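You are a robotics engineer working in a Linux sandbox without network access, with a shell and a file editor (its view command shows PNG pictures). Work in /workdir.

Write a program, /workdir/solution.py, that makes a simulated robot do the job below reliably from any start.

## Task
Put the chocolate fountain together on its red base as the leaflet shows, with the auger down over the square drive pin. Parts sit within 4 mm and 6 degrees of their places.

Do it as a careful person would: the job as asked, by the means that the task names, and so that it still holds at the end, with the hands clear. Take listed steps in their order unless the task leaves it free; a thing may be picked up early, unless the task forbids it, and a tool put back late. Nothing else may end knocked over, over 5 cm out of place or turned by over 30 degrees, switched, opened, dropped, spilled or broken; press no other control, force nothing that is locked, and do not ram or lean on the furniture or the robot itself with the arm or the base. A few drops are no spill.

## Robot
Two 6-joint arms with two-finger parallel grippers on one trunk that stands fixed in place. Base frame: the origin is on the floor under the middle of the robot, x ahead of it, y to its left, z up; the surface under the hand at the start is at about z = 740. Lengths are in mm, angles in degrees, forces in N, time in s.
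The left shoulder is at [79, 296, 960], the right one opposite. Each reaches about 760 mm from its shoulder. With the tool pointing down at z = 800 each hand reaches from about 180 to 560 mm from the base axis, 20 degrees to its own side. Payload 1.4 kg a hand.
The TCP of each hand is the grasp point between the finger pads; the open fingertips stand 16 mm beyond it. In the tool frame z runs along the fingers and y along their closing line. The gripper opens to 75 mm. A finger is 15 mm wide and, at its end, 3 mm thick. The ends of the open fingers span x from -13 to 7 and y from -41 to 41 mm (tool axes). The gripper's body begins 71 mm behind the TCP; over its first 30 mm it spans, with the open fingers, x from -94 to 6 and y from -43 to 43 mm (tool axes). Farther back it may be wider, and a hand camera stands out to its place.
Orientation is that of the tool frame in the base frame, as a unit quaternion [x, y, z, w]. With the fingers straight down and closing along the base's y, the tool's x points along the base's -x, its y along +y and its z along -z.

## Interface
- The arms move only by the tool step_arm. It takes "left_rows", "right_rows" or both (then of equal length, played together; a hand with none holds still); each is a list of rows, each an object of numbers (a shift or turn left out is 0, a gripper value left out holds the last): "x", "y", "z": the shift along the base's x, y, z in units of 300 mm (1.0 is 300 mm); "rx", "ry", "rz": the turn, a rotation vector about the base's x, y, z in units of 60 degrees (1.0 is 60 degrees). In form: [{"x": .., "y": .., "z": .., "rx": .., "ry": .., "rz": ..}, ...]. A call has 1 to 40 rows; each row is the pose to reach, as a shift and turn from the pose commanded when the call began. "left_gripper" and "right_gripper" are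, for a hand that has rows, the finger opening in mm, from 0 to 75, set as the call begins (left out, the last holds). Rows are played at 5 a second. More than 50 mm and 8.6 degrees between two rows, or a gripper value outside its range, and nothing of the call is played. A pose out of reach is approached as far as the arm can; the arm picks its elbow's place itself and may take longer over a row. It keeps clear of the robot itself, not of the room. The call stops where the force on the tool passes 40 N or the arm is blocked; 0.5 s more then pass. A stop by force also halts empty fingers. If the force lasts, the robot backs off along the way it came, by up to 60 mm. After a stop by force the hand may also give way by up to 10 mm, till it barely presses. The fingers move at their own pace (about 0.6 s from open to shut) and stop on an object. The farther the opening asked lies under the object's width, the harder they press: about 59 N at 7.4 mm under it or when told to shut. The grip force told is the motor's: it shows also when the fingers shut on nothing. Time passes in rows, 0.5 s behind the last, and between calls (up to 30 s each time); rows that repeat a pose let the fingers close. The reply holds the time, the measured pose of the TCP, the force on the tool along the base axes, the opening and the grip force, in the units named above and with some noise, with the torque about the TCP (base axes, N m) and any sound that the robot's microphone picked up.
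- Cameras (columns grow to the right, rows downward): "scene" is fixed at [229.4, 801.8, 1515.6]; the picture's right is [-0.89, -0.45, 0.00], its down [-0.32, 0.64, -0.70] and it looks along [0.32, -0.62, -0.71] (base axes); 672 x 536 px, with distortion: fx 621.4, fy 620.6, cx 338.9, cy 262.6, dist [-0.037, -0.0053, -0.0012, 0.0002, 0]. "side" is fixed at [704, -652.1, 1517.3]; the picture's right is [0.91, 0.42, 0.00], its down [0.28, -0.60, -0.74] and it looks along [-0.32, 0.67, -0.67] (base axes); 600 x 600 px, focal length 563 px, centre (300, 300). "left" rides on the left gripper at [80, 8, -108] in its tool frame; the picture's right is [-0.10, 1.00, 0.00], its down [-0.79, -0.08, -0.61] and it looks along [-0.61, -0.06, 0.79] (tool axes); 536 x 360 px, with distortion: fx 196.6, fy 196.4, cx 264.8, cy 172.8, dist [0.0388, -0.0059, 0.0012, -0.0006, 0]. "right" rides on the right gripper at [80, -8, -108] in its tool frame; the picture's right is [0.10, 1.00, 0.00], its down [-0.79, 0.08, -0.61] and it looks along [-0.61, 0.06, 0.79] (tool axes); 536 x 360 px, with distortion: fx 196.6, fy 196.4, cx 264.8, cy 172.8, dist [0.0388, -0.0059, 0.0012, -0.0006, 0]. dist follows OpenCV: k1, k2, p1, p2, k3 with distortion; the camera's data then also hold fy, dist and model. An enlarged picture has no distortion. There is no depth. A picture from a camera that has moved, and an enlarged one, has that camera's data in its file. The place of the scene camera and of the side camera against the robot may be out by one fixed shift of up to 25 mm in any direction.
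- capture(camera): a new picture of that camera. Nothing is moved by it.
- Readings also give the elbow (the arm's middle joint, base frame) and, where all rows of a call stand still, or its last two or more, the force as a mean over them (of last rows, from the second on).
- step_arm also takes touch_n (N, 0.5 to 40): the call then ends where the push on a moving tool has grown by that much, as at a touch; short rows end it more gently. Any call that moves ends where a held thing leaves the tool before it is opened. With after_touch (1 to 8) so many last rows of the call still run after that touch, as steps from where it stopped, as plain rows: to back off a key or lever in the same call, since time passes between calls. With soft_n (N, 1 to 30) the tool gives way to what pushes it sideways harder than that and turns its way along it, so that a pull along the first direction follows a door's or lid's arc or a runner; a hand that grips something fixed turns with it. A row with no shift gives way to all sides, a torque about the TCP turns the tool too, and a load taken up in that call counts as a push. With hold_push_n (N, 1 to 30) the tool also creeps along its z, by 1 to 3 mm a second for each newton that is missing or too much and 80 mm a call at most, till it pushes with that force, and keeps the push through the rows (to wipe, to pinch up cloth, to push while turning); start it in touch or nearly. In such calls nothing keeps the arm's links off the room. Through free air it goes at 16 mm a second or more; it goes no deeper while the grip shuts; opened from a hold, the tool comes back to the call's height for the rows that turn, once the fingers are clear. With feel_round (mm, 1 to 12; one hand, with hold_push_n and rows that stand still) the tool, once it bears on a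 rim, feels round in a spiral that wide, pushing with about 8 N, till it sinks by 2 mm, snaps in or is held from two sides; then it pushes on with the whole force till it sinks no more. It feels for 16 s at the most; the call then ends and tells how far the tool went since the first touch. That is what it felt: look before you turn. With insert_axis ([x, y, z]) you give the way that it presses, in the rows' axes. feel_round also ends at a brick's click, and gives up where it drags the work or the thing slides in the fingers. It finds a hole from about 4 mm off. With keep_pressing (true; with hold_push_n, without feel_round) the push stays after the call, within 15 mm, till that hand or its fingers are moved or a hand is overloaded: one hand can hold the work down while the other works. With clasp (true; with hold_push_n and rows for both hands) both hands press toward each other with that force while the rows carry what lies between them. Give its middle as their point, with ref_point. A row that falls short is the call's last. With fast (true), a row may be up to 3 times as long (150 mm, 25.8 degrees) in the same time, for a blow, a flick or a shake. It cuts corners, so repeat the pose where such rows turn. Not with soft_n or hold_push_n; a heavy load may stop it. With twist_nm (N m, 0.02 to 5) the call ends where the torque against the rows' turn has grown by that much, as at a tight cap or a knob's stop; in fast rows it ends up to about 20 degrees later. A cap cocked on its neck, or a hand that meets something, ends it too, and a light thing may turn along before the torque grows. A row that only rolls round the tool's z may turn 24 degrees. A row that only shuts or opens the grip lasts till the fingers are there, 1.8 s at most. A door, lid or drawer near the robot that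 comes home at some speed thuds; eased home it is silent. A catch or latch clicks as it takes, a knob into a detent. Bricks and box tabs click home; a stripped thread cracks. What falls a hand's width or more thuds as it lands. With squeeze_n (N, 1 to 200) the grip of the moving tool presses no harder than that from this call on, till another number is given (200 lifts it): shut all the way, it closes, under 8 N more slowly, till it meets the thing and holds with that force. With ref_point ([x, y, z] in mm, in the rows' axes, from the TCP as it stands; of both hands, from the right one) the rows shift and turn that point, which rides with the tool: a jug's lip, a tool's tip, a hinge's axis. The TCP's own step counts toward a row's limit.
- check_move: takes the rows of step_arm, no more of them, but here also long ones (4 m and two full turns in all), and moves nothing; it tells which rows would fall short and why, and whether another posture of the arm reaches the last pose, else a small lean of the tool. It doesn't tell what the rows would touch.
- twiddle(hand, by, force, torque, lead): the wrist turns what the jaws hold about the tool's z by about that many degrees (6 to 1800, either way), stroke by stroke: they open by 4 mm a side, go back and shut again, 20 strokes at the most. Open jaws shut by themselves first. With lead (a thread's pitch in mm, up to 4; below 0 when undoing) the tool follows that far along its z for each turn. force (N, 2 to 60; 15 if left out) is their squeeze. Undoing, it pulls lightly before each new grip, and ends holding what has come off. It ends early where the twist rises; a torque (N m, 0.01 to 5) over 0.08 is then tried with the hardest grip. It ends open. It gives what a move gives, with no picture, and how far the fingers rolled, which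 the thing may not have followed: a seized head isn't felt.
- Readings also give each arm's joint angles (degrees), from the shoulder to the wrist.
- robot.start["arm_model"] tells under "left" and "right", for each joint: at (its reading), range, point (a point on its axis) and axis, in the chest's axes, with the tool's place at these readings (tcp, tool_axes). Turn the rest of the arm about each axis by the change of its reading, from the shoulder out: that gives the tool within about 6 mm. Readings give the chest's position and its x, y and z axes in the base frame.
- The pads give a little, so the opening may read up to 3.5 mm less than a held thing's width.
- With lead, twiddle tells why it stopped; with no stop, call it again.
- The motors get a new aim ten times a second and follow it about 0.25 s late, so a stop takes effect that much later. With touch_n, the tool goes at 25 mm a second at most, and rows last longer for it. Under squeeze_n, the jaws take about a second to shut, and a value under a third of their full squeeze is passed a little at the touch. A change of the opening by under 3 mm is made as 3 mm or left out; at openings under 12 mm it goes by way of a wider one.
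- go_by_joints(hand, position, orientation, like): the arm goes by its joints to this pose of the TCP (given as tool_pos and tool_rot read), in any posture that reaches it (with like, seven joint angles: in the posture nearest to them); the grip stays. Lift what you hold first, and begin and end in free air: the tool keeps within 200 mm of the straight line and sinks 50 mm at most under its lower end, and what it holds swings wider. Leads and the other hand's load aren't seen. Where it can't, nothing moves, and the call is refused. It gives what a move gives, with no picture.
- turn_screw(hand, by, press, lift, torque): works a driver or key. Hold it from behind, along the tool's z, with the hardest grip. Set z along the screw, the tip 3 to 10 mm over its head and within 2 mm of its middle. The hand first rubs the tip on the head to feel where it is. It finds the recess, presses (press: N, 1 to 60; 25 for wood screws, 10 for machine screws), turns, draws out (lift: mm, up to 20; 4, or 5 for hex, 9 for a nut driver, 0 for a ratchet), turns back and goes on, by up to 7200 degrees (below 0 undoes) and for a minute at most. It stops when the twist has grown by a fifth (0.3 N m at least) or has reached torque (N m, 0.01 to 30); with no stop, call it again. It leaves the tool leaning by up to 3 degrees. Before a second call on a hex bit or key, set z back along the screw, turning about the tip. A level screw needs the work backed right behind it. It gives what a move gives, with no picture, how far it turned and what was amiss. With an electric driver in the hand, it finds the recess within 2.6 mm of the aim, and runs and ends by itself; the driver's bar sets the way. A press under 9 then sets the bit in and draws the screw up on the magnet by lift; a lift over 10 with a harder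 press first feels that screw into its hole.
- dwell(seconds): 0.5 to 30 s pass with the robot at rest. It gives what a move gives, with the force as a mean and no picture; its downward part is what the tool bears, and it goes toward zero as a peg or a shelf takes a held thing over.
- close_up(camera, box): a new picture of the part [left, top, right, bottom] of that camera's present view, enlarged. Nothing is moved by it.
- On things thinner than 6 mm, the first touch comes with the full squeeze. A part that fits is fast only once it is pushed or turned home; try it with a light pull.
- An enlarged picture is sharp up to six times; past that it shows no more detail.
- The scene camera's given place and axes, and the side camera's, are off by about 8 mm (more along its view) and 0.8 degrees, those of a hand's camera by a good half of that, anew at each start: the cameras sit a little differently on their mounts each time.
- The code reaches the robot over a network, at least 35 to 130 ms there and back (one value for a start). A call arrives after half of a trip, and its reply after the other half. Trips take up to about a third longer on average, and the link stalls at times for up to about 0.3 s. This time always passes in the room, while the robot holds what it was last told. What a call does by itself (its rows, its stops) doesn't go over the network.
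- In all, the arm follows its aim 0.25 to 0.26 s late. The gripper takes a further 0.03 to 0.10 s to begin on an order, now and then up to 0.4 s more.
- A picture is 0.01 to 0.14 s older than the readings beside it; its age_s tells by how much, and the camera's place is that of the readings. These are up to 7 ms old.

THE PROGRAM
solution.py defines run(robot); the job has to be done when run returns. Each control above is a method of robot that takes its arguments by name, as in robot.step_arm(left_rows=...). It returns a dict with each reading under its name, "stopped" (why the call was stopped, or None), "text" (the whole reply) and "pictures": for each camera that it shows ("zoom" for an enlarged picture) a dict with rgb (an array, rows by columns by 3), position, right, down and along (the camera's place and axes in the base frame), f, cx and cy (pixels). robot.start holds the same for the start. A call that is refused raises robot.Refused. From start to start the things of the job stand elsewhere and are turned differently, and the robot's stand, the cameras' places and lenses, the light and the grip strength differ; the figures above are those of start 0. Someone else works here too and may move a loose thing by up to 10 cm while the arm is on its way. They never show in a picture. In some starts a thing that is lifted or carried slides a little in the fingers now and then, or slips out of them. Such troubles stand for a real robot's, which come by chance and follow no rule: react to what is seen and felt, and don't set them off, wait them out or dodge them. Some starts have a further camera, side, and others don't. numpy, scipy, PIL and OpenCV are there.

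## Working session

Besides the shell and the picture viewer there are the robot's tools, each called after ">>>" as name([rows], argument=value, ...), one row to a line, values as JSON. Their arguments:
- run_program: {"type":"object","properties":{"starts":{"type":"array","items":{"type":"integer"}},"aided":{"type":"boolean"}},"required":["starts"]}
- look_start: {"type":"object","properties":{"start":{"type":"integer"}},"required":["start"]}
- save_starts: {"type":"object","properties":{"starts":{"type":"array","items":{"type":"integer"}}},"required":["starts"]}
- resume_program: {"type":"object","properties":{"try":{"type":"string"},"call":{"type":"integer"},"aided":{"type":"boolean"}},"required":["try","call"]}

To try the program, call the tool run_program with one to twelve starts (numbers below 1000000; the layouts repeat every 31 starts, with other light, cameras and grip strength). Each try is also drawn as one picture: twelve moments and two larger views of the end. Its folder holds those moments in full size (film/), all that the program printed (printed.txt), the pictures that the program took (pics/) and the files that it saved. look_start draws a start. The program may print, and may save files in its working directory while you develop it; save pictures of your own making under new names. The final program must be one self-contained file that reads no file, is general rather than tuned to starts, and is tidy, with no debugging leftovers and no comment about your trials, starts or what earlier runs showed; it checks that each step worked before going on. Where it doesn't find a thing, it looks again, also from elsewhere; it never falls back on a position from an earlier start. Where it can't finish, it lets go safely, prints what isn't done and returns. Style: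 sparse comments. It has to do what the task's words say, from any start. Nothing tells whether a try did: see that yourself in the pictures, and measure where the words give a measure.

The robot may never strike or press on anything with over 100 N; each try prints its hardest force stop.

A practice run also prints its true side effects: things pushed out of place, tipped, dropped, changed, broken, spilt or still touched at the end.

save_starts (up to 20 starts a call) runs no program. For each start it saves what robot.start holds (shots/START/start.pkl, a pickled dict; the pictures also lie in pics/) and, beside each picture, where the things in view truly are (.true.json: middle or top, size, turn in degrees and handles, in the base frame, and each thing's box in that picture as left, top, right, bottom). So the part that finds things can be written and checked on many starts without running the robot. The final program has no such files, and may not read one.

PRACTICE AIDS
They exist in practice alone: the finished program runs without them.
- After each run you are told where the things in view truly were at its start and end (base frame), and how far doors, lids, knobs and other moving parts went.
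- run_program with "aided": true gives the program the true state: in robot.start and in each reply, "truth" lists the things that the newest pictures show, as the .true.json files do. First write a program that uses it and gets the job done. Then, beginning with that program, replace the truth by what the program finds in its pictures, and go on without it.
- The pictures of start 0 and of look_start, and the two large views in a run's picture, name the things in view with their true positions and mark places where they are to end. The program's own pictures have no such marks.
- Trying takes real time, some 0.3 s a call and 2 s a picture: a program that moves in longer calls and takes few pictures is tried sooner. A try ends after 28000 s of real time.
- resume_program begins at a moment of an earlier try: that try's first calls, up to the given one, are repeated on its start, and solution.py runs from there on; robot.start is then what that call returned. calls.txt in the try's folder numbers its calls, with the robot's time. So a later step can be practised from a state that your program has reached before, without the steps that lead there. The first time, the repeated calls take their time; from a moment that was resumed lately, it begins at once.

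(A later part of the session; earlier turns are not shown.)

```bash
cd /workdir/dev; cat p1_shapes.py; cat settles.py; cat ed.py build.py; ls ../runs | tail -40
```

```text
"""Builds the chocolate fountain in the leaflet's order.

Outlines of the known parts are fitted to the cameras' pictures. One Kalman filter joins the fits: it holds the
places of the parts and the errors of the arms and cameras. Lengths are in mm, angles in radians.
"""
import copy
import functools
import itertools
from collections import Counter, namedtuple

import cv2
import numpy as np
from scipy.sparse.csgraph import dijkstra
from scipy.spatial import ConvexHull, cKDTree
from scipy.spatial.distance import cdist
from scipy.spatial.transform import Rotation

DEG = np.pi / 180
ORIGIN, UP = np.zeros(3), np.array([0.0, 0.0, 1.0])
TABLE_Z = 740.0


def turn(vector):
    return cv2.Rodrigues(np.asarray(vector, float))[0]


def turn_vector(R):
    return Rotation.from_matrix(R).as_rotvec()


def length(v):
    return np.linalg.norm(v, axis=-1)


def unit(v):
    return v / np.maximum(length(v), 1e-12)[..., None]


def skew(v):
    return np.array([[0, -v[2], v[1]], [v[2], 0, -v[0]], [-v[1], v[0], 0]])


def wrap(angle, period=2 * np.pi):
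    return (angle + period / 2) % period - period / 2


def righting(axis, goal=UP):
    """The least turn that takes axis to goal, as a rotation vector."""
    normal = np.cross(axis, goal)
    return unit(normal) * np.arctan2(length(normal), axis @ goal)


# ---------------------------------------------------------------- shapes

class Lathe:
    """A solid of revolution, from its section (radius, height, is a crease), counter-clockwise."""
    period = 0.0

    def __init__(self, *section):
        section = np.array(section, float)
        self.line, self.crease = section[:, :2], section[:, 2] > 0
        self.run = np.roll(self.line, -1, 0) - self.line
        self.normal = unit(self.run[:, ::-1] * [1, -1])
        self.radius, self.height = self.line.max(0)
        self.middle = UP * self.height / 2
        self.size = np.hypot(self.radius, self.height / 2)
        air = cv2.fillPoly(np.ones((300, 180), np.uint8), [np.int32(np.round(self.line + [0, 70]))], 0)
        self.gaps = cv2.distanceTransform(air, cv2.DIST_L2, cv2.DIST_MASK_PRECISE)

    def distance(self, points):
        r, z = np.hypot(points[..., 0], points[..., 1]) + 0.5, points[..., 2] + 70.5
        return self.gaps[np.clip(z, 0, 299).astype(int), np.minimum(r, 179).astype(int)]

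    def balls(self):
        """Small balls strewn over the surface."""
        heights = np.linspace(0, self.height, 2 + int(self.height / 20))
        section = [(np.flatnonzero(self.gaps[int(z) + 70] == 0).max(), z) for z in heights]
        a = np.linspace(0, 2 * np.pi, 8 + int(self.radius / 6), endpoint=False)
        return np.array([(r * np.cos(b), r * np.sin(b), z, 2) for r, z in section for b in a])

    def candidates(self, eye, step):
        away, bearing = max(np.hypot(*eye[:2]), 1e-6), np.arctan2(eye[1], eye[0])
        found = []
        for i, (r, z) in enumerate(self.line):
            if r > 0:
                count = max(8, int(2 * np.pi * r / step))
                a = (np.arange(count) + 0.5) * 2 * np.pi / count
                pair = self.normal[[i, i - 1]]
                if not self.crease[i]:
                    facing = pair[:, :1] * (away * np.cos(a) - r) + pair[:, 1:] * (eye[2] - z)
                    a = a[facing[0] * facing[1] < 0]
                c, s, n = np.cos(a + bearing), np.sin(a + bearing), unit(pair.sum(0))
                found.append(np.array([r * c, r * s, z + 0 * c, -s, c, 0 * c, n[0] * c, n[0] * s, n[1] + 0 * c]).T)
            nr, nz = self.normal[i]
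            graze = (r - nz * (eye[2] - z) / nr) / away if nr > 0.05 else 1
            if abs(graze) < 1:
                count = max(1, int(length(self.run[i]) / step))
                rz = self.line[i] + (np.arange(count)[:, None] + 0.5) / count * self.run[i]
                for a in bearing + np.arccos(graze) * np.array([1, -1]):
                    spoke = np.array([[np.cos(a), np.sin(a), 0], UP])
                    rest = np.r_[unit(self.run[i]) @ spoke, self.normal[i] @ spoke]
                    found.append(np.hstack([rz @ spoke, np.tile(rest, (count, 1))]))
        return np.vstack(found)

    def edges(self, eye, step):
        """Points and tangents of the creases and outlines that are seen from eye."""
        found = self.candidates(eye, step)
        found = found[~self.hides(found[:, :3] + 0.25 * found[:, 6:], eye)]
        return found[:, :3], found[:, 3:6]

    def hides(self, points, eye):
        ray, far = unit(eye - points), length(eye - points)[:, None]
        rise = np.where(np.abs(self.run[:, 1]) < 0.01, 0.01, self.run[:, 1])
        slope = self.run[:, 0] / rise
        r0, r1 = self.line[:, 0] + slope * (points[:, 2:] - self.line[:, 1]), slope * ray[:, 2:]
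        a = (ray[:, :2] ** 2).sum(1, keepdims=True) - r1 ** 2
        b = (points[:, :2] * ray[:, :2]).sum(1, keepdims=True) - r0 * r1
        square = b * b - a * ((points[:, :2] ** 2).sum(1, keepdims=True) - r0 ** 2)
        root, a = np.sqrt(np.maximum(square, 0)), np.where(np.abs(a) < 1e-12, 1e-12, a)
        hit = np.zeros(len(points), bool)
        for t in ((-b - root) / a, (-b + root) / a):
            along = (points[:, 2:] + t * ray[:, 2:] - self.line[:, 1]) / rise
            hit |= ((square > 0) & (t > 0.05) & (t < far) & (along >= 0) & (along <= 1)).any(1)
        return hit


class Auger(Lathe):
    """A shaft with a right-handed flight that starts on the x axis, square to the socket."""
    period = 2 * np.pi
    PITCH, FIRST, LAST = 28.0, 26.0, 138.0

    def __init__(self):
        super().__init__((0, 0, 0), (8.5, 0, 1), (8.5, 21, 1), (5, 24, 0), (5, 142, 0), (3, 146, 1), (0, 146, 0))
        self.radius = 13.2

    def flight(self, z):
        return np.interp(z, [124, self.LAST], [self.radius, 6.5])

    def candidates(self, eye, step):
        z = np.arange(self.FIRST, self.LAST, step * self.PITCH / 88)
        a = 2 * np.pi * (z - self.FIRST) / self.PITCH
        spoke = np.c_[np.cos(a), np.sin(a), 0 * a]
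        rim = spoke * self.flight(z)[:, None] + z[:, None] * UP
        tangent = unit(np.gradient(rim, axis=0))
        flights = [np.hstack([rim + side * UP, tangent, spoke + side * UP]) for side in (1, -1)]
        return np.vstack([super().candidates(eye, step)] + flights)

    def hides(self, points, eye):
        ray = unit(eye - points)
        near = np.maximum(-(points[:, :2] * ray[:, :2]).sum(1) / np.maximum(1 - ray[:, 2] ** 2, 1e-3) - 22, 0)
        path = points[:, None] + ray[:, None] * (near[:, None] + np.arange(0.4, 44, 0.8))[..., None]
        x, y, z = np.moveaxis(path, -1, 0)
        over = wrap(z - self.FIRST - np.arctan2(y, x) * self.PITCH / (2 * np.pi), self.PITCH)
        inside = (np.abs(over) < 1) & (np.hypot(x, y) < self.flight(z - over)) & (z > self.FIRST) & (z < self.LAST)
        return super().hides(points, eye) | inside.any(1)


class Block:
    """A convex solid, from its corners."""

    def __init__(self, corners, period=2 * np.pi):
        self.corners, self.period = np.array(corners, float), period
        hull = ConvexHull(self.corners)
        self.planes = hull.equations
        self.middle = self.corners.mean(0)
        self.size = length(self.corners - self.middle).max()
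        self.creases = [(np.delete(face, k), [i, j]) for i, face in enumerate(hull.simplices)
                        for k, j in enumerate(hull.neighbors[i])
                        if i < j and self.planes[i, :3] @ self.planes[j, :3] < 0.99]

    def distance(self, points):
        return (points @ self.planes[:, :3].T + self.planes[:, 3]).max(-1)

    def edges(self, eye, step):
        facing = self.planes @ np.r_[eye, 1] > 0
        return strokes([self.corners[ends] for ends, faces in self.creases if facing[faces].any()], step)

    def hides(self, points, eye):
        start, end = points @ self.planes[:, :3].T + self.planes[:, 3], self.planes @ np.r_[eye, 1]
        cross = start / np.where(np.abs(start - end) < 1e-9, 1e-9, start - end)
        enter, leave = np.where(start > end, cross, 0).max(1), np.where(start <= end, cross, 1).min(1)
        return np.maximum(enter, 0) < np.minimum(leave, 1)


class Wire:
    """Bare line segments."""
    period = 2 * np.pi

    def __init__(self, segments):
        self.segments = np.array(segments, float)
        self.middle = self.segments.mean((0, 1))
        self.size = length(self.segments - self.middle).max()

    def edges(self, eye, step):
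        return strokes(self.segments, step)


def strokes(segments, step):
    points, tangents = [np.zeros((0, 3))], [np.zeros((0, 3))]
    for a, b in segments:
        count = max(1, int(length(b - a) / step))
        points.append(a + (np.arange(count)[:, None] + 0.5) / count * (b - a))
        tangents.append(np.tile(unit(b - a), (count, 1)))
    return np.vstack(points), np.vstack(tangents)


def box(xs, ys, zs):
    return list(itertools.product(xs, ys, zs))


SHAPES = {
    'base': Lathe((0, 0, 0), (79.8, 0, 1), (80, 6.3, 1), (78.9, 6.3, 0), (78.9, 48.2, 0), (75.9, 57, 0), (73.1, 64.5, 0),
                  (71.3, 67.1, 0), (68, 69.5, 0), (8, 69.5, 1), (8, 90.8, 1), (6.8, 91.9, 1), (0, 91.9, 0)),
    'pin': Block(box((-3.5, 3.5), (-3.5, 3.5), (92, 106)) + box((-1.8, 1.8), (-1.8, 1.8), (110,)), np.pi / 2),
    'bowl': Lathe((8.4, 0, 1), (73, 0, 0), (76.9, 1, 0), (80.2, 5.5, 0), (96.7, 37.6, 0), (100.85, 38.45, 1),
                  (100.9, 40, 1), (94.3, 40, 1), (79, 7, 0), (75, 4, 0), (14.1, 4, 1), (14.1, 14.6, 0), (12, 18, 1),
                  (8.4, 18, 1)),
    'auger': Auger(),
    'long tube': Lathe((14.7, 0, 1), (18, 0, 1), (18, 57, 1), (22, 60, 1), (22, 62, 1), (18, 62, 1), (18, 103, 1),
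                       (16.5, 105, 1), (14.7, 105, 1)),
    'large tier': Lathe((67, 0, 0), (70, 0, 1), (65.6, 6.9, 0), (57.7, 14.7, 0), (48, 20.5, 0), (36.6, 24.4, 0),
                        (22, 26, 1), (22, 40, 1), (18.5, 40, 1), (18.5, 23.6, 1), (47, 18, 0)),
    'short tube': Lathe((18.5, 0, 1), (22, 0, 1), (22, 16, 1), (18, 18, 1), (18, 37, 1), (22, 40, 1), (22, 42, 1),
                        (18, 42, 1), (18, 74, 1), (16.5, 76, 1), (14.7, 76, 1), (14.7, 14, 1), (18.5, 14, 1)),
    'small tier': Lathe((47, 0, 0), (50, 0, 1), (47.1, 6.4, 0), (42.9, 12.2, 0), (37.4, 17.1, 0), (30.8, 20.5, 0),
                        (22, 22, 1), (22, 36, 1), (18.5, 36, 1), (18.5, 19.8, 1), (36, 15, 0)),
    'crown': Lathe((18.5, 0, 1), (22, 0, 1), (22, 14, 0), (28, 22, 0), (28, 31, 1), (24.9, 31, 1), (24.9, 24, 1),
                   (14.7, 16, 1), (14.7, 12, 1), (18.5, 12, 1)),
    'peg block': Block(box((-34.7, 34.7), (-34.7, 34.7), (0.6, 11.7)), np.pi / 2),
    'leaflet': Block(box((-96, -94), (-210, 210), (8,)) + box((55.5, 57.5), (-210, 210), (263,))),
}
SOLIDS = {
    **SHAPES,
    'base': Lathe((0, 0, 0), (82, 0, 0), (82, 55, 0), (70, 70, 0), (8, 70, 0), (8, 110, 0), (0, 110, 0)),
    'auger': Lathe((0, 0, 0), (13.2, 0, 0), (13.2, 128, 0), (4, 146, 0), (0, 146, 0)),
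    'peg block': Block(box((-35, 35), (-35, 35), (0, 12)) + box((-4, 4), (-4, 4), (30,))),
    'leaflet': Block(box((-98, 98), (-210, 210), (0,)) + box((52, 98), (-210, 210), (266,))),
}
import glob,re,sys
for f in sorted(glob.glob(f'/workdir/runs/{sys.argv[1]}*/log.txt')):
    name=None; seq=[]; out=[]
    def flush():
        if len([s for s in seq if '|' not in s])>2 and name: out.append(name+': '+' '.join(seq))
    for l in open(f):
        m=re.search(r'===== (.*) (\w+)$',l)
        if m: flush(); name=m[1]+('' if m[2]!='None' else '*'); seq=[]
        m=re.search(r'off \[(.*?)\].*misfit ([\d.]+)',l)
        if m and float(m[1].split()[2])<4: seq.append(m[2][:-1])
        if re.search(r'op 7[45]',l) and seq and '|' not in seq: seq.append('|')
    flush(); print(f.split('/')[3],'; '.join(out))
def sub(f,a,b):
    s=open(f).read(); assert s.count(a)==1,(f,a,s.count(a)); open(f,'w').write(s.replace(a,b))
import sys,glob,re
src=''.join(open(f).read() for f in sorted(glob.glob('/workdir/dev/p[0-9]_*.py')))
if 'final' in sys.argv: src=''.join(l for l in src.splitlines(True) if not l.rstrip().endswith('#D'))
else: src+=open('/workdir/dev/debug.py').read()
compile(src,'solution.py','exec'); open('/workdir/solution.py','w').write(src); print(src.count('\n'),'lines')
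011_start13
011_start15
011_start19
011_start21
011_start27
011_start3
011_start6
011_start7
011_start8
012_start1
012_start11
012_start14
012_start16
012_start17
012_start18
012_start2
012_start3
012_start4
012_start5
012_start7
012_start9
013_start11
013_start2
013_start20
013_start22
013_start23
013_start24
013_start26
013_start29
013_start30
013_start9
015_start11
015_start2
015_start22
016_start40
016_start51
016_start54
016_start57
016_start59
016_start65
```

```bash
cd /workdir/dev; python3 settles.py 012; python3 settles.py 013; python3 settles.py 016; cat debug.py
```

```text
012_start1 short tube: 1.0 0.5 | 0.5
012_start11 large tier: 0.8 0.6 | 0.4; short tube*: 1.4 | 1.7 0.2 0.2
012_start14 large tier: 0.9 0.6 | 0.6
012_start16 short tube*: 0.6 | 0.6 0.5 0.7
012_start17 large tier: 0.9 1.0 1.5 2.2 | 0.6; short tube: 0.7 0.7 0.8 0.7 | 1.0; short tube*: 1.1 | 1.2 0.9 0.8 0.6 0.4; small tier: 0.9 0.9 0.7 0.3 | 0.3
012_start18 short tube: 0.9 0.4 | 0.4
012_start2 auger: 0.9 0.4 | 0.4
012_start3 auger: 1.3 2.1 2.2 2.4 | 2.3 2.3
012_start4 large tier: 0.7 0.7 0.8 1.4 | 0.8; short tube*: 1.1 | 1.2 0.7 0.6 0.6; small tier: 0.8 0.6 | 0.6
012_start5 large tier: 0.9 1.0 1.6 2.1 | 0.5
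012_start7 large tier: 0.7 0.7 0.9 1.3 | 0.6; short tube*: 1.7 | 1.8 0.3 0.4; crown*: 1.5 | 1.6 0.9 0.5 1.7; crown*: 1.8 | 1.8 1.0 0.6 1.9; crown*: 1.9 | 1.8 0.8 0.7 0.4 1.6
012_start9 
013_start11 
013_start2 
013_start20 bowl: 0.7 0.7 0.7 0.6 | 0.7
013_start22 
013_start23 
013_start24 
013_start26 
013_start29 
013_start30 
013_start9 
016_start40 
016_start51 long tube: 0.7 0.9 0.7 0.4 | 0.4; large tier: 1.0 2.6 3.4 4.8; large tier: 1.0 0.6 | 0.5; crown*: 1.1 | 1.0 0.3 1.0
016_start54 
016_start57 short tube*: 1.1 | 1.1 0.6 0.7
016_start59 
016_start65 


import os, time, traceback, pickle
np.set_printoptions(precision=1, suppress=True, linewidth=200)
TRUE = {'fountain base':'base','fountain bowl':'bowl','long tower tube':'long tube','short tower tube':'short tube','large fountain tier':'large tier','small fountain tier':'small tier','fountain crown':'crown','fountain auger':'auger','peg block':'peg block','fountain leaflet':'leaflet'}
class Debug:
    def start(s, robot):
        s.f = open('log.txt', 'w', buffering=1); s.n = 0; s.fits = []; s.truth = {}; s.calls = 0; os.makedirs('dbg', exist_ok=True); s.t0 = time.process_time()
        s.note(robot.start); s.rec = open('moves.pkl', 'wb'); pickle.dump((0, 'start', {}, {a: b for a, b in robot.start.items() if a != 'pictures'}), s.rec)
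        class Spy:
            start, Refused = robot.start, robot.Refused
            def __getattr__(_, k):
                def call(**kw):
                    s.calls += 1
                    r = s.note(getattr(robot, k)(**kw))
                    if 'left_tool_pos' in r: pickle.dump((s.calls, k, kw, {a: b for a, b in r.items() if a != 'pictures'}), s.rec); s.rec.flush()
                    return r
                return call
        return Spy()
    def note(s, r):
        for t in r.get('truth') or []:
            n = TRUE.get(t['name'], t['name']); old = s.truth.get(n); s.truth[n] = t
            if old and s.f and (np.abs(np.array(old['centre']) - t['centre']).max() > 1.5 or abs(old.get('tilt', 0) - t.get('tilt', 0)) > 1) and n in SHAPES: s.log('   TRUE', n, t['centre'], t['foot_top_z'], 'tilt', t['tilt'], 'yaw', t['yaw'])
        return r
    def log(s, *a): print(f'{s.calls:3d}', *a, file=s.f)
    def keep(s, cell, camera, view, name=None):
        d = {k: v for k, v in cell.__dict__.items() if k not in ('robot', 'lens', 'belief', 'reply', 'taken')}
        v = dict(png=cv2.imencode('.png', view.rgb)[1], f=view.f, cx=view.centre[0] + .5, cy=view.centre[1] + .5, position=view.p, right=view.R[:, 0], down=view.R[:, 1], along=view.R[:, 2])
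        pickle.dump(dict(cell=d, belief=cell.belief.__dict__, camera=camera, view=v, name=name, truth=s.truth), open(f'dbg/{s.n:03d}.pkl', 'wb'))
    def fit(s, cell, camera, view, name, fit, share, ok): s.fits.append((name, fit, share, ok))
    def picture(s, cell, camera, view):
        im = np.ascontiguousarray(view.rgb[:, :, ::-1]).copy(); scr = cell.screens(camera)
        for name, f, share, ok in s.fits:
            P, _ = outline(view, SHAPES[name], f.R, f.t, [x for o in scr if o != name for x in scr[o]], 6)
            for u in view.pixels(P @ f.R.T + f.t).round().astype(int): im[u[1], u[0]:u[0] + 2] = (0, 255, 255) if ok else (255, 0, 255)
        if camera in HANDS: im = im[::-1, ::-1]
        cv2.imwrite(f'dbg/{s.n:03d}.jpg', im, [cv2.IMWRITE_JPEG_QUALITY, 88])
        s.log(f'pic {s.n} {camera} x{view.f / cell.lens[camera].f:.1f}', ' '.join(f"{'' if ok else '!'}{''.join(w[:2] for w in n.split())}{f.support * 100:.0f}/{share * 100:.0f}/s{f.strain:.0f}n{f.news:.0f}" for n, f, share, ok in s.fits))
        s.n += 1; s.fits = []
    def move(s, cell, hand, start, poses, options, r):
        e = cell.read[hand][:3, 3] - poses[-1][:3, 3]; a = turn_vector(cell.read[hand][:3, :3] @ poses[-1][:3, :3].T) / DEG
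        s.log(f' mv {hand[0]} {len(poses)}r', poses[-1][:3, 3] - start[:3, 3], 'err', e, a, 'F', np.array(r[hand + '_ft_force']).round().astype(int), 'st', cell.stretch(hand)[:3] + poses[-1][:3, 3] - start[:3, 3], 'op', r[hand + '_opening'], *(['STOP', r['stopped']] if r['stopped'] else []), *[w for w in r['text'].split('\n') if 'sound' in w.lower() or 'heard' in w.lower()])
    def route(s, cell, hand, route):
        g, k = cell.space(hand).check(route, cell.load(hand)); s.log(f' route {hand[0]} {len(route)} gap {g.min():.0f} slack {k.min():.0f}')
    def state(s, cell, what):
        o = []
        for n in sorted(cell.known):
            T = cell.pose(n); t = s.truth.get(n)
            o.append(f"{n} {T[:3, 3].round().astype(int) if not t else np.r_[(T[:3, :3] @ SHAPES[n].middle + T[:3, 3])[:2] - t['centre'][:2], T[2, 3] - t['foot_top_z'][0]]}" + (f" yaw {np.arctan2(T[1, 0], T[0, 0]) / DEG:.1f}" if SHAPES[n].period else ''))
        s.log('STATE', what, f'cpu {time.process_time() - s.t0:.0f}', '; '.join(o), '| err', *[np.r_[cell.place(h) - cell.read[h][:3, 3], turn_vector(cell.error(h)[:3, :3]) / DEG] for h in HANDS])
    def inhand(s, cell, hand):
        n = cell.held[hand]; T = cell.belief.local(n); s.log('inhand', T[:3, 3], 'tilt', np.round([np.arctan2(-T[0, 2], -T[2, 2]) / DEG, np.arcsin(T[1, 2]) / DEG], 1), 'spin', round(np.arctan2(T[1, 0], T[1, 1]) / DEG, 1))
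    def offset(s, cell, name, seat, more=''):
        T = cell.pose(name); S = cell.belief.expect('base', name, ORIGIN)[1]
        s.log('  off', T[:3, 3] - seat[:3, 3], 'rot', turn_vector(T[:3, :3] @ seat[:3, :3].T) / DEG, 'sd', np.round(np.sqrt(np.diag(S))[:3], 2).tolist(), more)
DBG = Debug()
_run = run
def run(robot):
    spy = DBG.start(robot)
    try: _run(spy)
    except Exception:
        DBG.log(traceback.format_exc()); print(traceback.format_exc()[-600:])
    DBG.log('END cpu', round(time.process_time() - DBG.t0))
```

```bash
cd /workdir/runs; awk '/===== large tier (left|right)/{f=1} f&&/===== short/{exit} f' 012_start17/log.txt | grep -v '^ *[0-9]* pic' | tail -45 | cut -c1-200; echo; awk '/===== large tier (left|right)/{f=1} f&&/TROUBLE/{exit} f' 016_start51/log.txt | grep -v '^ *[0-9]* pic' | tail -40 | cut -c1-200
```

```text
428    TRUE large tier [450.0, 271.0, 890.0] [870.0, 911.0] tilt 0 yaw -42.0
428  mv l 1r [ -0.4   0.6 -10. ] err [0.8 0.3 0.2] [ 0.1  0.1 -0.2] F [-1  0 -2] st [4.  0.5 5.1] op 43.2
428   off [ 1.2  0.3 15.2] rot [ 0.1  0.1 -0.2] sd [0.78, 0.78, 0.79] lag 1.6
429    TRUE large tier [448.0, 272.0, 883.0] [863.0, 904.0] tilt 0 yaw -42.0
429  mv l 1r [-1.  -0.3 -6.1] err [-1.3 -0.  -1. ] [ 0.2 -0.2  0.1] F [ 0  0 -1] st [5.3 0.6 6.1] op 43.2
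429   off [-0.9  0.2  8.1] rot [ 0.2 -0.2  0.1] sd [0.82, 0.82, 0.83] lag 0.2
430    TRUE large tier [449.0, 271.0, 879.0] [859.0, 900.0] tilt 0 yaw -42.0
430  mv l 1r [ 1.2  0.  -3.2] err [ 0.  -0.6 -1. ] [0.1 0.2 0.3] F [-1  1  0] st [5.2 1.2 7.1] op 43.2
430   off [ 0.  -0.5  3.9] rot [0.1 0.2 0.3] sd [0.85, 0.85, 0.86] lag -0.8
431    TRUE large tier [450.0, 270.0, 877.0] [857.0, 898.0] tilt 0 yaw -42.0
431  mv l 1r [-0.1  0.6 -2.5] err [1.  0.  0.7] [-0.2  0.1 -0.1] F [ 1 -1 -1] st [4.2 1.1 6.3] op 43.2
431   off [ 1.  -0.2  2.1] rot [-0.2  0.1 -0.1] sd [0.88, 0.88, 0.89] lag 0.1
432    TRUE large tier [448.0, 271.0, 874.0] [854.0, 894.0] tilt 0 yaw -42.0
432  mv l 1r [-1.1 -0.  -2.5] err [-1.  -0.1 -0.6] [-0.2 -0.1  0. ] F [0 0 0] st [5.2 1.2 6.9] op 43.2
432   off [-0.9 -0.2 -1. ] rot [-0.2 -0.1  0. ] sd [0.91, 0.91, 0.92] lag -0.5
433    TRUE large tier [451.0, 271.0, 874.0] [853.0, 896.0] tilt 1 yaw -42.0
433  mv l 1r [ 0.  -0.  -5.9] err [ 2.4 -0.5  5.8] [-0.1 -1.3 -0. ] F [-2  0  3] st [2.8 1.7 1.1] op 43.2
437   off [ 2.4 -0.6 -0.6] rot [-0.1 -1.   0. ] sd [0.16, 0.17, 0.27] misfit 0.90
438  mv l 1r [-1.6  0.6 -1.9] err [2.2 0.9 1.4] [-0.2 -0.1 -0. ] F [0 0 2] st [ 0.8  0.9 -0.3] op 43.2
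439  mv l 1r [ 0.3 -0.9 -0.8] err [-0.2 -0.6  0.7] [-0.2  0.1  0. ] F [-2  1  3] st [ 1.   1.5 -1. ] op 42.8
440  mv l 1r [ 0.1  0.6 -0.8] err [ 0.2 -0.8  0.7] [-0.  -0.2 -0. ] F [-2  0  4] st [ 0.8  2.3 -1.7] op 42.8
441  mv l 1r [-0.   0.   2.7] err [ 0.   0.4 -2.4] [-0.   0.1  0.1] F [-1  1  0] st [0.8 1.9 0.7] op 42.8
445   off [ 2.5 -0.4 -0.7] rot [0.5 0.3 0.1] sd [0.16, 0.17, 0.25] misfit 1.03
446  mv l 1r [-0.   0.8 -2. ] err [ 0.6 -0.4  1.5] [ 0.1 -0.1 -0.3] F [-2  1  4] st [ 0.6  2.7 -1. ] op 42.8
447  mv l 1r [ 0.5  0.4 -1. ] err [-0.2  0.3  1.1] [-0.   0.1  0.1] F [-2  1  4] st [ 0.8  2.4 -2.1] op 42.8
448  mv l 1r [ 0.3 -0.3 -0.9] err [0.2 0.7 0.9] [-0.1 -0.3 -0. ] F [-3  0  4] st [ 0.6  1.7 -3. ] op 42.8
449  mv l 1r [-0.  0.  4.] err [ 0.3 -0.1 -3.6] [-0. -0.  0.] F [-2  1  2] st [0.3 1.8 0.6] op 42.8
453   off [ 3.2 -0.2 -0.6] rot [ 0.5  1.4 -0. ] sd [0.16, 0.17, 0.25] misfit 1.55
454  mv l 1r [ 0.3  0.5 -2.1] err [ 0.4 -0.   2. ] [ 0.1  0.1 -0. ] F [-1  0  4] st [ 0.4  2.6 -1.3] op 42.8
455  mv l 1r [ 0.7  0.  -1. ] err [-0.4  0.6  1. ] [-0.1 -0.3  0.2] F [-3  0  3] st [ 0.8  2.  -2.3] op 42.8
456    TRUE auger [453.0, 272.0, 905.0] [832.0, 979.0] tilt 4 yaw -90.0
456    TRUE long tube [452.0, 271.0, 867.0] [813.0, 922.0] tilt 4 yaw -45.0
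456    TRUE large tier [454.0, 271.0, 875.0] [849.0, 901.0] tilt 4 yaw -46.0
456  mv l 1r [ 0.3 -0.6 -0.9] err [0.6 0.1 0.9] [-0.1 -0.3 -0.2] F [-2  0  2] st [ 0.2  1.9 -3.1] op 42.8
457  mv l 1r [-0.   0.   4.1] err [-0.1  0.3 -3.9] [ 0.2 -0.  -0. ] F [ 0  0 -1] st [0.3 1.6 0.8] op 42.5
461 WIDER large tier (np.float64(0.42), np.float64(3.6)) 0.74
461   off [ 4.  -0.   0.1] rot [ 0.5  3.1 -0.3] sd [0.16, 0.17, 0.25] misfit 2.29
462    TRUE auger [449.0, 272.0, 905.0] [832.0, 978.0] tilt 0 yaw -91.0
462    TRUE long tube [449.0, 272.0, 866.0] [814.0, 919.0] tilt 0 yaw -45.0
462    TRUE large tier [450.0, 272.0, 874.0] [854.0, 894.0] tilt 0 yaw -47.0
462  mv l 5r [ 0. -0. -0.] err [-0.3  0.2 -0.8] [0.  0.2 0. ] F [ 0  0 -1] st [0.7 1.7 1.3] op 52.6
463  mv l 5r [-0.  0. -0.] err [-1.   0.  -1.3] [0.  0.4 0. ] F [0 1 0] st [1.7 1.7 2.6] op 74.5
464  mv l 4r [-24.9   2.6  70. ] err [-0.8 -0.2 -2.4] [0.  0.3 0. ] F [ 1 -1 -2] st [2.5 1.9 5. ] op 74.5
468   off [ 1.7  0.3 -0.9] rot [ 0.1 -0.  -0.3] sd [0.15, 0.15, 0.2] misfit 0.65
468 STATE large tier cpu 120 auger [-3.5  0.5 -0.1] yaw -87.6; base [-3.6 -0.7  0.5]; bowl [-3.   0.6 -0.2]; crown [-1.3  1.5  0.1]; large tier [-2.9  0.5 -0.3]; leaflet [-22.3   2.2  -0.6] yaw 0.5; l

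442 ===== large tier left
442 spin score -2.5
443    TRUE large tier [443.0, 28.0, 889.0] [866.0, 913.0] tilt 2 yaw -16.0
443  mv l 5r [-12.3 -23.2  90.3] err [ 2.  -2.1  0.2] [ 0.3 -0.2 -0.1] F [-2  2 -2] st [ 4.6 -0.8 10.2] op 42.1
444    TRUE large tier [443.0, 28.0, 760.0] [740.0, 780.0] tilt 0 yaw -16.0
444  mv l 2r [-0.3 32.3 29.1] err [ 6.1 -3.6  7.2] [-0.9 -1.2  0.4] F [ 1  0 -2] st [-1.5  2.9  3. ] op 50.2 heard: thud
444 DROP large tier row 5 24
```

```bash
cd /workdir/runs; grep -n 'misfit 4.8' 016_start51/log.txt | head -2; n=$(grep -n 'misfit 4.8' 016_start51/log.txt | head -1 | cut -d: -f1); sed -n "$((n-75)),$((n+3))p" 016_start51/log.txt | grep -v '^ *[0-9]* pic' | cut -c1-170
```

```text
826:555   off [12.8 -2.1  3.6] rot [-0.  -2.   0.2] sd [1.07, 0.67, 0.77] misfit 4.82
514   off [-1.3 -0.5 44.9] rot [-0.1  0.  -0. ] sd [0.37, 0.4, 0.36] lag -2.3
515    TRUE large tier [398.0, 268.0, 916.0] [895.0, 937.0] tilt 0 yaw 14.0
515  mv l 1r [ 0.1  0.3 -2.5] err [0.7 0.  0.5] [-0.1  0.  -0. ] F [ 1 -1 -2] st [4.5 0.3 4.9] op 43.0
515   off [-0.5 -0.2 42.9] rot [-0.1  0.  -0. ] sd [0.42, 0.44, 0.4] lag -1.4
516    TRUE large tier [397.0, 269.0, 913.0] [893.0, 934.0] tilt 0 yaw 14.0
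516  mv l 1r [-0.7 -0.  -2.5] err [ 0.2  0.5 -0.1] [-0.2  0.   0.1] F [-1 -1  1] st [ 4.4 -0.2  5. ] op 43.0
516   off [-1.   0.3 40.3] rot [-0.2  0.   0.1] sd [0.47, 0.49, 0.46] lag -1.2
517    TRUE large tier [397.0, 269.0, 911.0] [891.0, 931.0] tilt 0 yaw 14.0
517  mv l 1r [-0.1 -0.5 -2.5] err [-0.6 -0.3 -0. ] [0.4 0.  0.1] F [0 1 0] st [4.9 0.1 5. ] op 43.0
517   off [-1.7 -0.2 37.8] rot [0.4 0.  0.1] sd [0.52, 0.54, 0.51] lag -1.0
518    TRUE large tier [397.0, 268.0, 908.0] [888.0, 929.0] tilt 1 yaw 14.0
518  mv l 1r [ 0.7  0.3 -2.5] err [-0.3 -0.1  0. ] [-0.3 -0.1  0.1] F [ 0  0 -1] st [5.2 0.2 5. ] op 43.0
518   off [-1.3 -0.4 35.3] rot [-0.3 -0.1  0.1] sd [0.57, 0.59, 0.56] lag -0.7
519    TRUE large tier [397.0, 269.0, 896.0] [875.0, 916.0] tilt 0 yaw 14.0
519  mv l 1r [  0.6   0.1 -12. ] err [ 0.1  0.2 -0.6] [-0.2  0.1  0.1] F [-1  0  0] st [5.2 0.  5.6] op 43.0
519   off [-0.7 -0.  22.7] rot [-0.2  0.1  0.1] sd [0.63, 0.65, 0.62] lag -1.2
520    TRUE large tier [397.0, 269.0, 887.0] [866.0, 907.0] tilt 0 yaw 14.0
520  mv l 1r [ 0.2 -0.1 -9.1] err [-0.8  0.1 -0. ] [ 0.1 -0.1 -0.2] F [ 1  0 -1] st [ 6.  -0.1  5.6] op 43.0
520   off [-1.2  0.1 13.6] rot [ 0.1 -0.1 -0.2] sd [0.69, 0.7, 0.67] lag -1.0
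521    TRUE large tier [398.0, 269.0, 880.0] [859.0, 900.0] tilt 0 yaw 14.0
521  mv l 1r [ 1.  -0.1 -5.4] err [-0.4 -0.1 -1.3] [ 0.1  0.2 -0.2] F [-2  0 -2] st [ 6.4 -0.   6.9] op 43.0
521   off [-0.8 -0.1  6.8] rot [ 0.1  0.2 -0.2] sd [0.73, 0.74, 0.72] lag -2.1
522    TRUE long tube [398.0, 269.0, 867.0] [814.0, 920.0] tilt 2 yaw 99.0
522    TRUE large tier [399.0, 269.0, 878.0] [857.0, 899.0] tilt 0 yaw 14.0
522  mv l 1r [ 0.5  0.1 -2.8] err [ 1.  -0.5  1.1] [-0.2 -0.1  0.1] F [1 0 0] st [5.4 0.5 5.8] op 43.0
522   off [ 0.9 -0.6  5.2] rot [-0.2 -0.1  0.1] sd [0.77, 0.77, 0.75] lag -0.6
523    TRUE large tier [398.0, 269.0, 876.0] [855.0, 896.0] tilt 0 yaw 14.0
523  mv l 1r [-0.9  0.5 -2.5] err [-0.2 -0.1 -0.1] [-0.2  0.   0.1] F [0 0 0] st [5.6 0.6 6. ] op 43.0
523   off [-0.3 -0.2  2.6] rot [-0.2  0.   0.1] sd [0.8, 0.81, 0.78] lag -0.6
524    TRUE large tier [399.0, 269.0, 874.0] [854.0, 894.0] tilt 0 yaw 14.0
524  mv l 1r [ 0.2  0.1 -2.5] err [0.3 0.2 0.9] [0.2 0.  0.3] F [-1 -1  0] st [5.3 0.4 5.1] op 43.0
524   off [0.2 0.3 1. ] rot [0.2 0.  0.3] sd [0.83, 0.83, 0.81] lag 0.4
525  mv l 1r [-0.3 -0.2 -2.5] err [ 1.8 -0.2  2.4] [ 0.  -0.5 -0.3] F [0 0 3] st [3.5 0.6 2.6] op 42.8
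525   off [ 2.1 -0.2  1. ] rot [ 0.  -0.5 -0.3] sd [0.86, 0.86, 0.84] lag 2.8
526  mv l 1r [-1.6  0.2 -2.4] err [ 1.6 -1.1  2.2] [-0.1 -1.  -0.1] F [-2 -1  3] st [2.  1.8 0.4] op 42.8
526   off [ 2.4 -1.2  0.8] rot [-0.1 -1.  -0.1] sd [0.88, 0.89, 0.86] lag 4.6
527  mv l 1r [-0.   0.   0.6] err [ 0.2  0.5 -0.5] [0.1 0.1 0. ] F [-3  0  0] st [1.8 1.3 0.9] op 42.8
531   off [ 2.3 -0.4  0.4] rot [ 0.4  0.8 -0.1] sd [0.17, 0.22, 0.16] misfit 1.06
532    TRUE auger [399.0, 268.0, 905.0] [832.0, 978.0] tilt 2 yaw 101.0
532  mv l 1r [ 0.8  0.6 -2.6] err [-0.2 -0.6  3.1] [-0.3 -0.1 -0.2] F [-2  0  2] st [ 1.5  1.8 -1.7] op 42.8
533    TRUE auger [401.0, 268.0, 905.0] [832.0, 979.0] tilt 4 yaw 101.0
533  mv l 1r [ 0.6  0.6 -2.1] err [ 1.1 -1.8  2.3] [-0.3 -0.4 -0.4] F [-2  1  3] st [ 0.3  3.6 -4. ] op 42.7
534    TRUE auger [403.0, 268.0, 905.0] [831.0, 979.0] tilt 5 yaw 101.0
534  mv l 1r [ 1.7  0.4 -2.4] err [-0.1  0.5  2. ] [-0.3 -0.4  0.3] F [-6  0  7] st [ 0.5  3.1 -6. ] op 42.5
535  mv l 1r [-0.  0.  7.] err [-0.3 -0.6 -6.3] [ 0.1  0.5 -0.1] F [-1  0 -1] st [0.8 3.7 0.3] op 42.5
539 WIDER large tier (np.float64(0.4), np.float64(4.5)) 0.78
539   off [ 3.9 -1.1  1.3] rot [0.8 4.3 0.3] sd [0.17, 0.22, 0.16] misfit 2.60
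540    TRUE auger [405.0, 268.0, 905.0] [831.0, 980.0] tilt 7 yaw 101.0
540  mv l 1r [ 2.1  0.5 -3.8] err [-1.3 -0.6  3.9] [0.1 0.2 0.3] F [-6  0  8] st [ 1.5  3.9 -2.5] op 42.5
541  mv l 1r [ 0.6  0.  -2.9] err [-0.4 -0.1  2.5] [-0.3 -0.3 -0.1] F [-9  0  8] st [ 1.9  4.  -5. ] op 42.5
542  mv l 1r [ 0.1 -0.1 -2.6] err [1.  0.2 2.1] [-0.1 -0.4  0. ] F [-11   0  11] st [ 1.   3.8 -7.1] op 42.5
543  mv l 1r [-0.   0.   8.1] err [ 0.  -0.2 -7.2] [ 0.   0.6 -0. ] F [-4 -2  3] st [1.  4.  0.1] op 42.5
547 WIDER large tier (np.float64(0.26), np.float64(3.1)) 0.75
547   off [ 4.9 -1.4  1.7] rot [1.  6.2 0.6] sd [0.16, 0.2, 0.15] misfit 3.49
548    TRUE auger [408.0, 268.0, 906.0] [831.0, 980.0] tilt 9 yaw 101.0
548  mv l 1r [ 1.8  0.  -4.3] err [-0.8  0.2  4.5] [0. 0. 0.] F [-9 -2  9] st [ 1.4  3.7 -3.2] op 42.5
549  mv l 1r [ 0.9  0.3 -3.6] err [ 0.4 -0.6  3. ] [-0.  -1.  -0.5] F [-12   0  10] st [ 1.   4.2 -6.2] op 42.5
550    TRUE auger [411.0, 267.0, 906.0] [832.0, 981.0] tilt 12 yaw 101.0
550  mv l 1r [ 1.1 -0.3 -3. ] err [ 0.5 -0.9  2.5] [-0.2 -1.  -0.2] F [-13   1  10] st [ 0.6  5.2 -8.7] op 42.5
551    TRUE auger [409.0, 266.0, 906.0] [832.0, 981.0] tilt 10 yaw 101.0
551    TRUE long tube [404.0, 267.0, 869.0] [812.0, 925.0] tilt 10 yaw 98.0
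551    TRUE large tier [407.0, 267.0, 876.0] [841.0, 912.0] tilt 11 yaw 8.0
551  mv l 1r [-0.  -0.   9.7] err [-1.1  0.5 -8.7] [0.1 1.5 0.1] F [-3  0  1] st [1.7 4.7 0. ] op 42.5
555   off [12.8 -2.1  3.6] rot [-0.  -2.   0.2] sd [1.07, 0.67, 0.77] misfit 4.82
558  mv l 1r [-0. -0.  2.] err [-1.3  0.1 -0.5] [0.  0.4 0. ] F [-1  0  0] st [2.3 4.4 1.3] op 42.5
```

```bash
cd /workdir/runs; n=$(grep -n '===== crown' 016_start51/log.txt | head -1 | cut -d: -f1); sed -n "$n,\$p" 016_start51/log.txt | grep -v '^ *[0-9]* pic' | cut -c1-170 | tail -90
```

```text
1041    TRUE crown [516.0, -166.0, 797.0] [782.0, 813.0] tilt 0 yaw 46.0
1042 inhand [16.   0.1 21.6] tilt [45.9 -0. ] spin 45.1
1045 ===== crown left
1045 spin score -0.0
1045  route l 29 gap 34 slack 23
1046    TRUE crown [399.0, 263.0, 1037.0] [1021.0, 1053.0] tilt 1 yaw 85.0
1046  mv l 29r [-116.2  432.7  228.5] err [ 0.7 -2.8  4.1] [-0.  -0.2 -0.1] F [ 2 -2  2] st [1.4 0.1 1.1] op 54.9
1046  route r 28 gap 44 slack 11
1047  mv r 28r [116.9 631.2  37.6] err [-1.9 -1.3  0.7] [ 0.4  0.5 -0.4] F [-3 -4 -3] st [ 4.  -0.4 -0. ] op 75.1
1054   off [ 0.1 -4.8 52.1] rot [-0.5 -0.1  0. ] sd [0.29, 0.36, 0.16] misfit 26.06
1055    TRUE crown [400.0, 269.0, 1010.0] [994.0, 1026.0] tilt 1 yaw 85.0
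1055  mv l 2r [  1.    4.7 -27.1] err [ 0.1 -0.2  1.4] [-0.1 -0.1 -0.2] F [0 0 1] st [1.2 0.2 1.2] op 54.9
1060   off [ 2.1  0.5 25.7] rot [-0.6 -0.2 -0. ] sd [0.25, 0.31, 0.15] misfit 12.85
1061  mv l 1r [-0.9 -0.5  0. ] err [-1.3 -0.2 -0.2] [-0.1 -0.  -0. ] F [0 0 1] st [ 2.  -0.5  2. ] op 54.9
1062  mv l 1r [ 1.3  0.2 -0. ] err [-1.2  0.3  0. ] [ 0.   0.1 -0. ] F [0 0 0] st [ 3.1 -0.8  2. ] op 54.9
1063  mv l 1r [ 1.2 -0.3  0. ] err [-0.5 -0.7 -0.7] [-0.1  0.  -0.1] F [1 0 1] st [ 3.6 -0.1  2.7] op 54.9
1064  mv l 1r [ 0.5  0.7 -0. ] err [0.1 0.6 0. ] [ 0.1 -0.   0.1] F [ 0 -1  0] st [ 3.6 -0.6  2.7] op 54.9
1065    TRUE crown [401.0, 270.0, 1006.0] [990.0, 1022.0] tilt 1 yaw 85.0
1065  mv l 1r [-0.1 -0.9 -5.1] err [1.1 0.7 2.3] [-0.4 -0.4 -0.1] F [0 0 0] st [ 2.5 -1.3  0.4] op 54.9
1065   off [ 2.5  0.4 22. ] rot [-0.4 -0.4 -0.1] sd [0.48, 0.51, 0.43] lag -0.9
1066    TRUE crown [400.0, 270.0, 1002.0] [986.0, 1017.0] tilt 0 yaw 85.0
1066  mv l 1r [-1.1 -0.7 -3.9] err [-0.1 -0.  -0.3] [ 0.1 -0.1  0. ] F [-2  1 -1] st [ 2.6 -1.2  0.6] op 54.9
1066   off [ 1.2 -0.1 17.8] rot [ 0.1 -0.1  0. ] sd [0.53, 0.56, 0.49] lag -0.9
1067    TRUE crown [401.0, 269.0, 1000.0] [984.0, 1015.0] tilt 0 yaw 85.0
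1067  mv l 1r [ 0.1  0.  -2.5] err [ 0.7 -0.5  0.7] [ 0.  -0.1 -0.1] F [0 0 1] st [ 2.  -0.7 -0. ] op 54.9
1067   off [ 1.9 -0.6 16. ] rot [ 0.  -0.1 -0.1] sd [0.57, 0.6, 0.53] lag -0.0
1068    TRUE crown [400.0, 269.0, 998.0] [982.0, 1014.0] tilt 0 yaw 85.0
1068  mv l 1r [-0.7  0.5  0. ] err [ 0.3  0.4 -1.7] [-0.   0.3 -0. ] F [-1  0 -2] st [ 1.7 -1.1  1.7] op 54.9
1068   off [ 1.4  0.3 14.2] rot [-0.   0.3 -0. ] sd [0.61, 0.64, 0.58] lag -1.8
1069    TRUE crown [401.0, 269.0, 996.0] [980.0, 1012.0] tilt 0 yaw 85.0
1069  mv l 1r [-0.3 -0.4 -2.5] err [ 0.8 -0.2  0.5] [ 0.2 -0.   0.1] F [0 0 1] st [ 0.9 -0.8  1.1] op 54.9
1069   off [ 2.  -0.2 12.2] rot [ 0.2 -0.   0.1] sd [0.65, 0.67, 0.62] lag -0.9
1070    TRUE crown [399.0, 269.0, 992.0] [976.0, 1008.0] tilt 1 yaw 85.0
1070  mv l 1r [-0.9  0.2 -2.5] err [-0.5 -0.  -1. ] [0.1 0.3 0. ] F [1 0 0] st [ 1.5 -0.8  2.1] op 54.9
1070   off [ 0.5 -0.   8.7] rot [0.1 0.3 0. ] sd [0.69, 0.71, 0.66] lag -1.8
1071    TRUE crown [400.0, 269.0, 989.0] [973.0, 1005.0] tilt 0 yaw 85.0
1071  mv l 1r [ 0.   0.  -2.5] err [ 0.3 -0.5 -0.6] [ 0.1 -0.1 -0.1] F [2 0 0] st [ 1.2 -0.3  2.7] op 54.9
1071   off [ 1.  -0.5  5.7] rot [ 0.1 -0.1 -0.1] sd [0.72, 0.74, 0.7] lag -2.0
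1072  mv l 1r [-0.6  0.5 -2.5] err [0.2 0.5 1.7] [-0.1 -0.1  0.1] F [ 1 -1  1] st [ 1.  -0.8  1. ] op 54.9
1072   off [0.6 0.4 4.9] rot [-0.1 -0.1  0.1] sd [0.75, 0.77, 0.72] lag 0.1
1073    TRUE crown [399.0, 269.0, 986.0] [970.0, 1001.0] tilt 0 yaw 85.0
1073  mv l 1r [-0.3 -0.5 -2.5] err [-0.1 -0.  -0.2] [-0.1 -0.1  0.1] F [ 1  0 -1] st [ 1.1 -0.7  1.2] op 54.9
1073   off [ 0.2 -0.1  2.2] rot [-0.1 -0.1  0.1] sd [0.77, 0.79, 0.75] lag -0.1
1074  mv l 1r [-0.1  0.  -2.5] err [1.4 0.3 1.2] [-0.2 -0.4  0.1] F [-2  0  0] st [-0.3 -1.   0. ] op 54.9
1074   off [1.6 0.2 0.9] rot [-0.2 -0.4  0.1] sd [0.8, 0.82, 0.78] lag 1.2
1075  mv l 1r [ 0.4 -0.3 -2.4] err [-0.5 -0.8  2.4] [-0.  -0.3 -0. ] F [-2  0 -1] st [ 0.1 -0.2 -2.4] op 54.9
1075   off [ 1.4 -0.9  0.9] rot [-0.  -0.3 -0. ] sd [0.82, 0.84, 0.8] lag 3.4
1076  mv l 1r [0.  0.  3.4] err [-1.1  0.3 -3.2] [-0.1  0.5 -0. ] F [-2  0 -2] st [ 1.2 -0.5  0.8] op 54.9
1081   off [0.7 0.2 0.3] rot [ 0.   0.2 -0.1] sd [0.23, 0.29, 0.14] misfit 0.33
1082    TRUE crown [399.0, 269.0, 984.0] [967.0, 1002.0] tilt 3 yaw 85.0
1082  mv l 5r [ 0.  0. -0.] err [-0.2  0.5  0.9] [ 0.2 -0.   0. ] F [-1  0 -1] st [ 1.1 -0.8  0.7] op 65.0
1083  mv l 5r [ 0. -0.  0.] err [0.1 0.  0.3] [-0.1  0.  -0. ] F [ 0 -1  0] st [ 1.  -0.8  0.4] op 74.9
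1084  mv l 4r [-24.8   2.1  70. ] err [-0.2 -1.1 -1.5] [-0.   0.1 -0.3] F [ 0  2 -2] st [1.2 0.3 1.9] op 74.9
1089   off [1.1 0.2 0.2] rot [-1.8 -1.8 -0.1] sd [0.23, 0.28, 0.14] misfit 1.08
1092 ===== crown None
1097   off [1.2 0.2 0.2] rot [-1.8 -1.8 -0.1] sd [0.21, 0.26, 0.11] misfit 1.10
1097  route r 28 gap 57 slack 12
1098  mv r 28r [-113.2 -632.2  -37.1] err [ 2.1  1.9 -1.7] [0.2 0.4 0.6] F [0 1 1] st [ 1.4 -3.3  0.2] op 75.1
1098  route l 1 gap 55 slack 26
1099  mv l 1r [0.2 1.4 0.9] err [-1.1  0.3  2.6] [ 0.3 -0.3  0.1] F [1 0 1] st [ 2.2  0.3 -1.3] op 74.9
1106  mv l 4r [ 25.8  -1.5 -60. ] err [ 0.9 -0.1  2.2] [-0.4 -0.4  0. ] F [-2  0 -1] st [ 0.9  0.1 -2.5] op 74.9
1109  mv l 1r [-1.6 -0.1 -8.3] err [-0.  -0.3 -0.5] [-0.1  0.1 -0. ] F [1 0 1] st [ 0.3  0.1 -1.2] op 74.9
1110  mv l 1r [ 0.   0.2 -4.5] err [0.4 0.3 1. ] [-0. -0. -0.] F [1 0 0] st [-0.  -0.1 -2.2] op 74.9
1113  mv l 1r [-1.3  0.  -0. ] err [ 0.1  0.1 -1.1] [-0.1  0.1 -0.1] F [ 1 -1  0] st [-0.5  0.4 -0.1] op 74.9
1114  mv l 1r [-0.1 -0.1  1.1] err [-0.3  0.3 -0.6] [0. 0. 0.] F [0 0 0] st [-0.2  0.1  0.5] op 74.9
1114 grip miss [0.7 0.3 0.2]
1115  mv l 5r [-0. -0.  0.] err [-0.3  0.2 -0. ] [-0.  0. -0.] F [0 0 1] st [ 0.1 -0.1  0.5] op 54.9
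1115 inhand [15.8  0.  22.8] tilt [44.8  0. ] spin 45.0
1115  route r 28 gap 45 slack 11
1116  mv r 28r [113.7 630.6  36.7] err [-2.4 -2.   2.7] [ 0.3  0.1 -0.5] F [-4 -4 -2] st [ 3.8 -1.3 -2.4] op 75.1
1123   off [1.1 0.6 0.3] rot [-1.7 -1.6  0.1] sd [0.23, 0.29, 0.15] misfit 1.01
1124  mv l 1r [-0.4 -1.3 -2. ] err [-0.3 -0.2  2.7] [-0.5 -0.7  0.1] F [0 0 0] st [-0.1  0.1 -1.3] op 54.9
1125  mv l 1r [ 0.3  0.2 -1.7] err [ 0.2 -0.7  1.8] [-0.3 -0.3  0. ] F [2 0 2] st [-0.3  0.8 -3.1] op 54.9
1126  mv l 1r [-0.2  0.7 -1.8] err [ 1.2 -0.4  2. ] [ 0.1 -0.3 -0. ] F [ 0 -1  0] st [-1.5  1.2 -5.1] op 54.9
1127    TRUE short tube [398.0, 268.0, 943.0] [905.0, 981.0] tilt 0 yaw 49.0
1127    TRUE small tier [398.0, 269.0, 947.0] [929.0, 966.0] tilt 0 yaw 146.0
1127    TRUE crown [398.0, 269.0, 985.0] [969.0, 1001.0] tilt 1 yaw 85.0
1127  mv l 1r [0.  0.  6.1] err [-2.3  0.4 -5.4] [0.1 0.9 0. ] F [-1  0  1] st [0.8 0.8 0.3] op 54.9
1132   off [-0.7  0.8  0.6] rot [0.3 0.5 0. ] sd [0.23, 0.28, 0.14] misfit 0.39
1133    TRUE crown [399.0, 270.0, 984.0] [967.0, 1002.0] tilt 3 yaw 85.0
1133  mv l 5r [-0.  0.  0.] err [-1.   0.3  1. ] [-0.2  0.2  0.1] F [ 0 -1 -1] st [1.3 0.3 0.3] op 65.0
1134  mv l 5r [-0. -0. -0.] err [0.8 0.1 0.2] [ 0.2 -0.2  0.1] F [0 1 0] st [0.5 0.2 0.1] op 74.9
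1135  mv l 4r [-24.8   1.9  70. ] err [-0.5  1.5 -2.1] [ 0.2  0.4 -0.2] F [-2 -1 -3] st [ 1.  -1.3  2.2] op 74.9
1140   off [0.9 1.  0.2] rot [-1.7 -1.7  0.1] sd [0.22, 0.28, 0.14] misfit 1.03
1140 STATE crown cpu 302 auger [ 1.9 -8.3  0.3] yaw 101.6; base [ 2.5 -6.2 -0.1]; bowl [ 2.1 -8.3  0. ]; crown [ 1.9 -8.9  2. ]; large tier [ 2.5 -8.5 -0. ]; leaflet [-26
1140  route l 12 gap 46 slack 15
1141  mv l 12r [-137.2  205.2  -32.8] err [ 1.  -1.3  3.9] [ 0.2 -0.4 -0.4] F [ 1 -3 -2] st [-0.5 -0.1 -1.5] op 74.9
1141  route r 28 gap 61 slack 12
1142  mv r 28r [-114.2 -630.8  -38.1] err [ 1.2  1.9 -2.4] [0.2 0.4 0.6] F [ 1 -1  1] st [ 2.1 -3.3 -0.7] op 75.1
1142 END cpu 304
```

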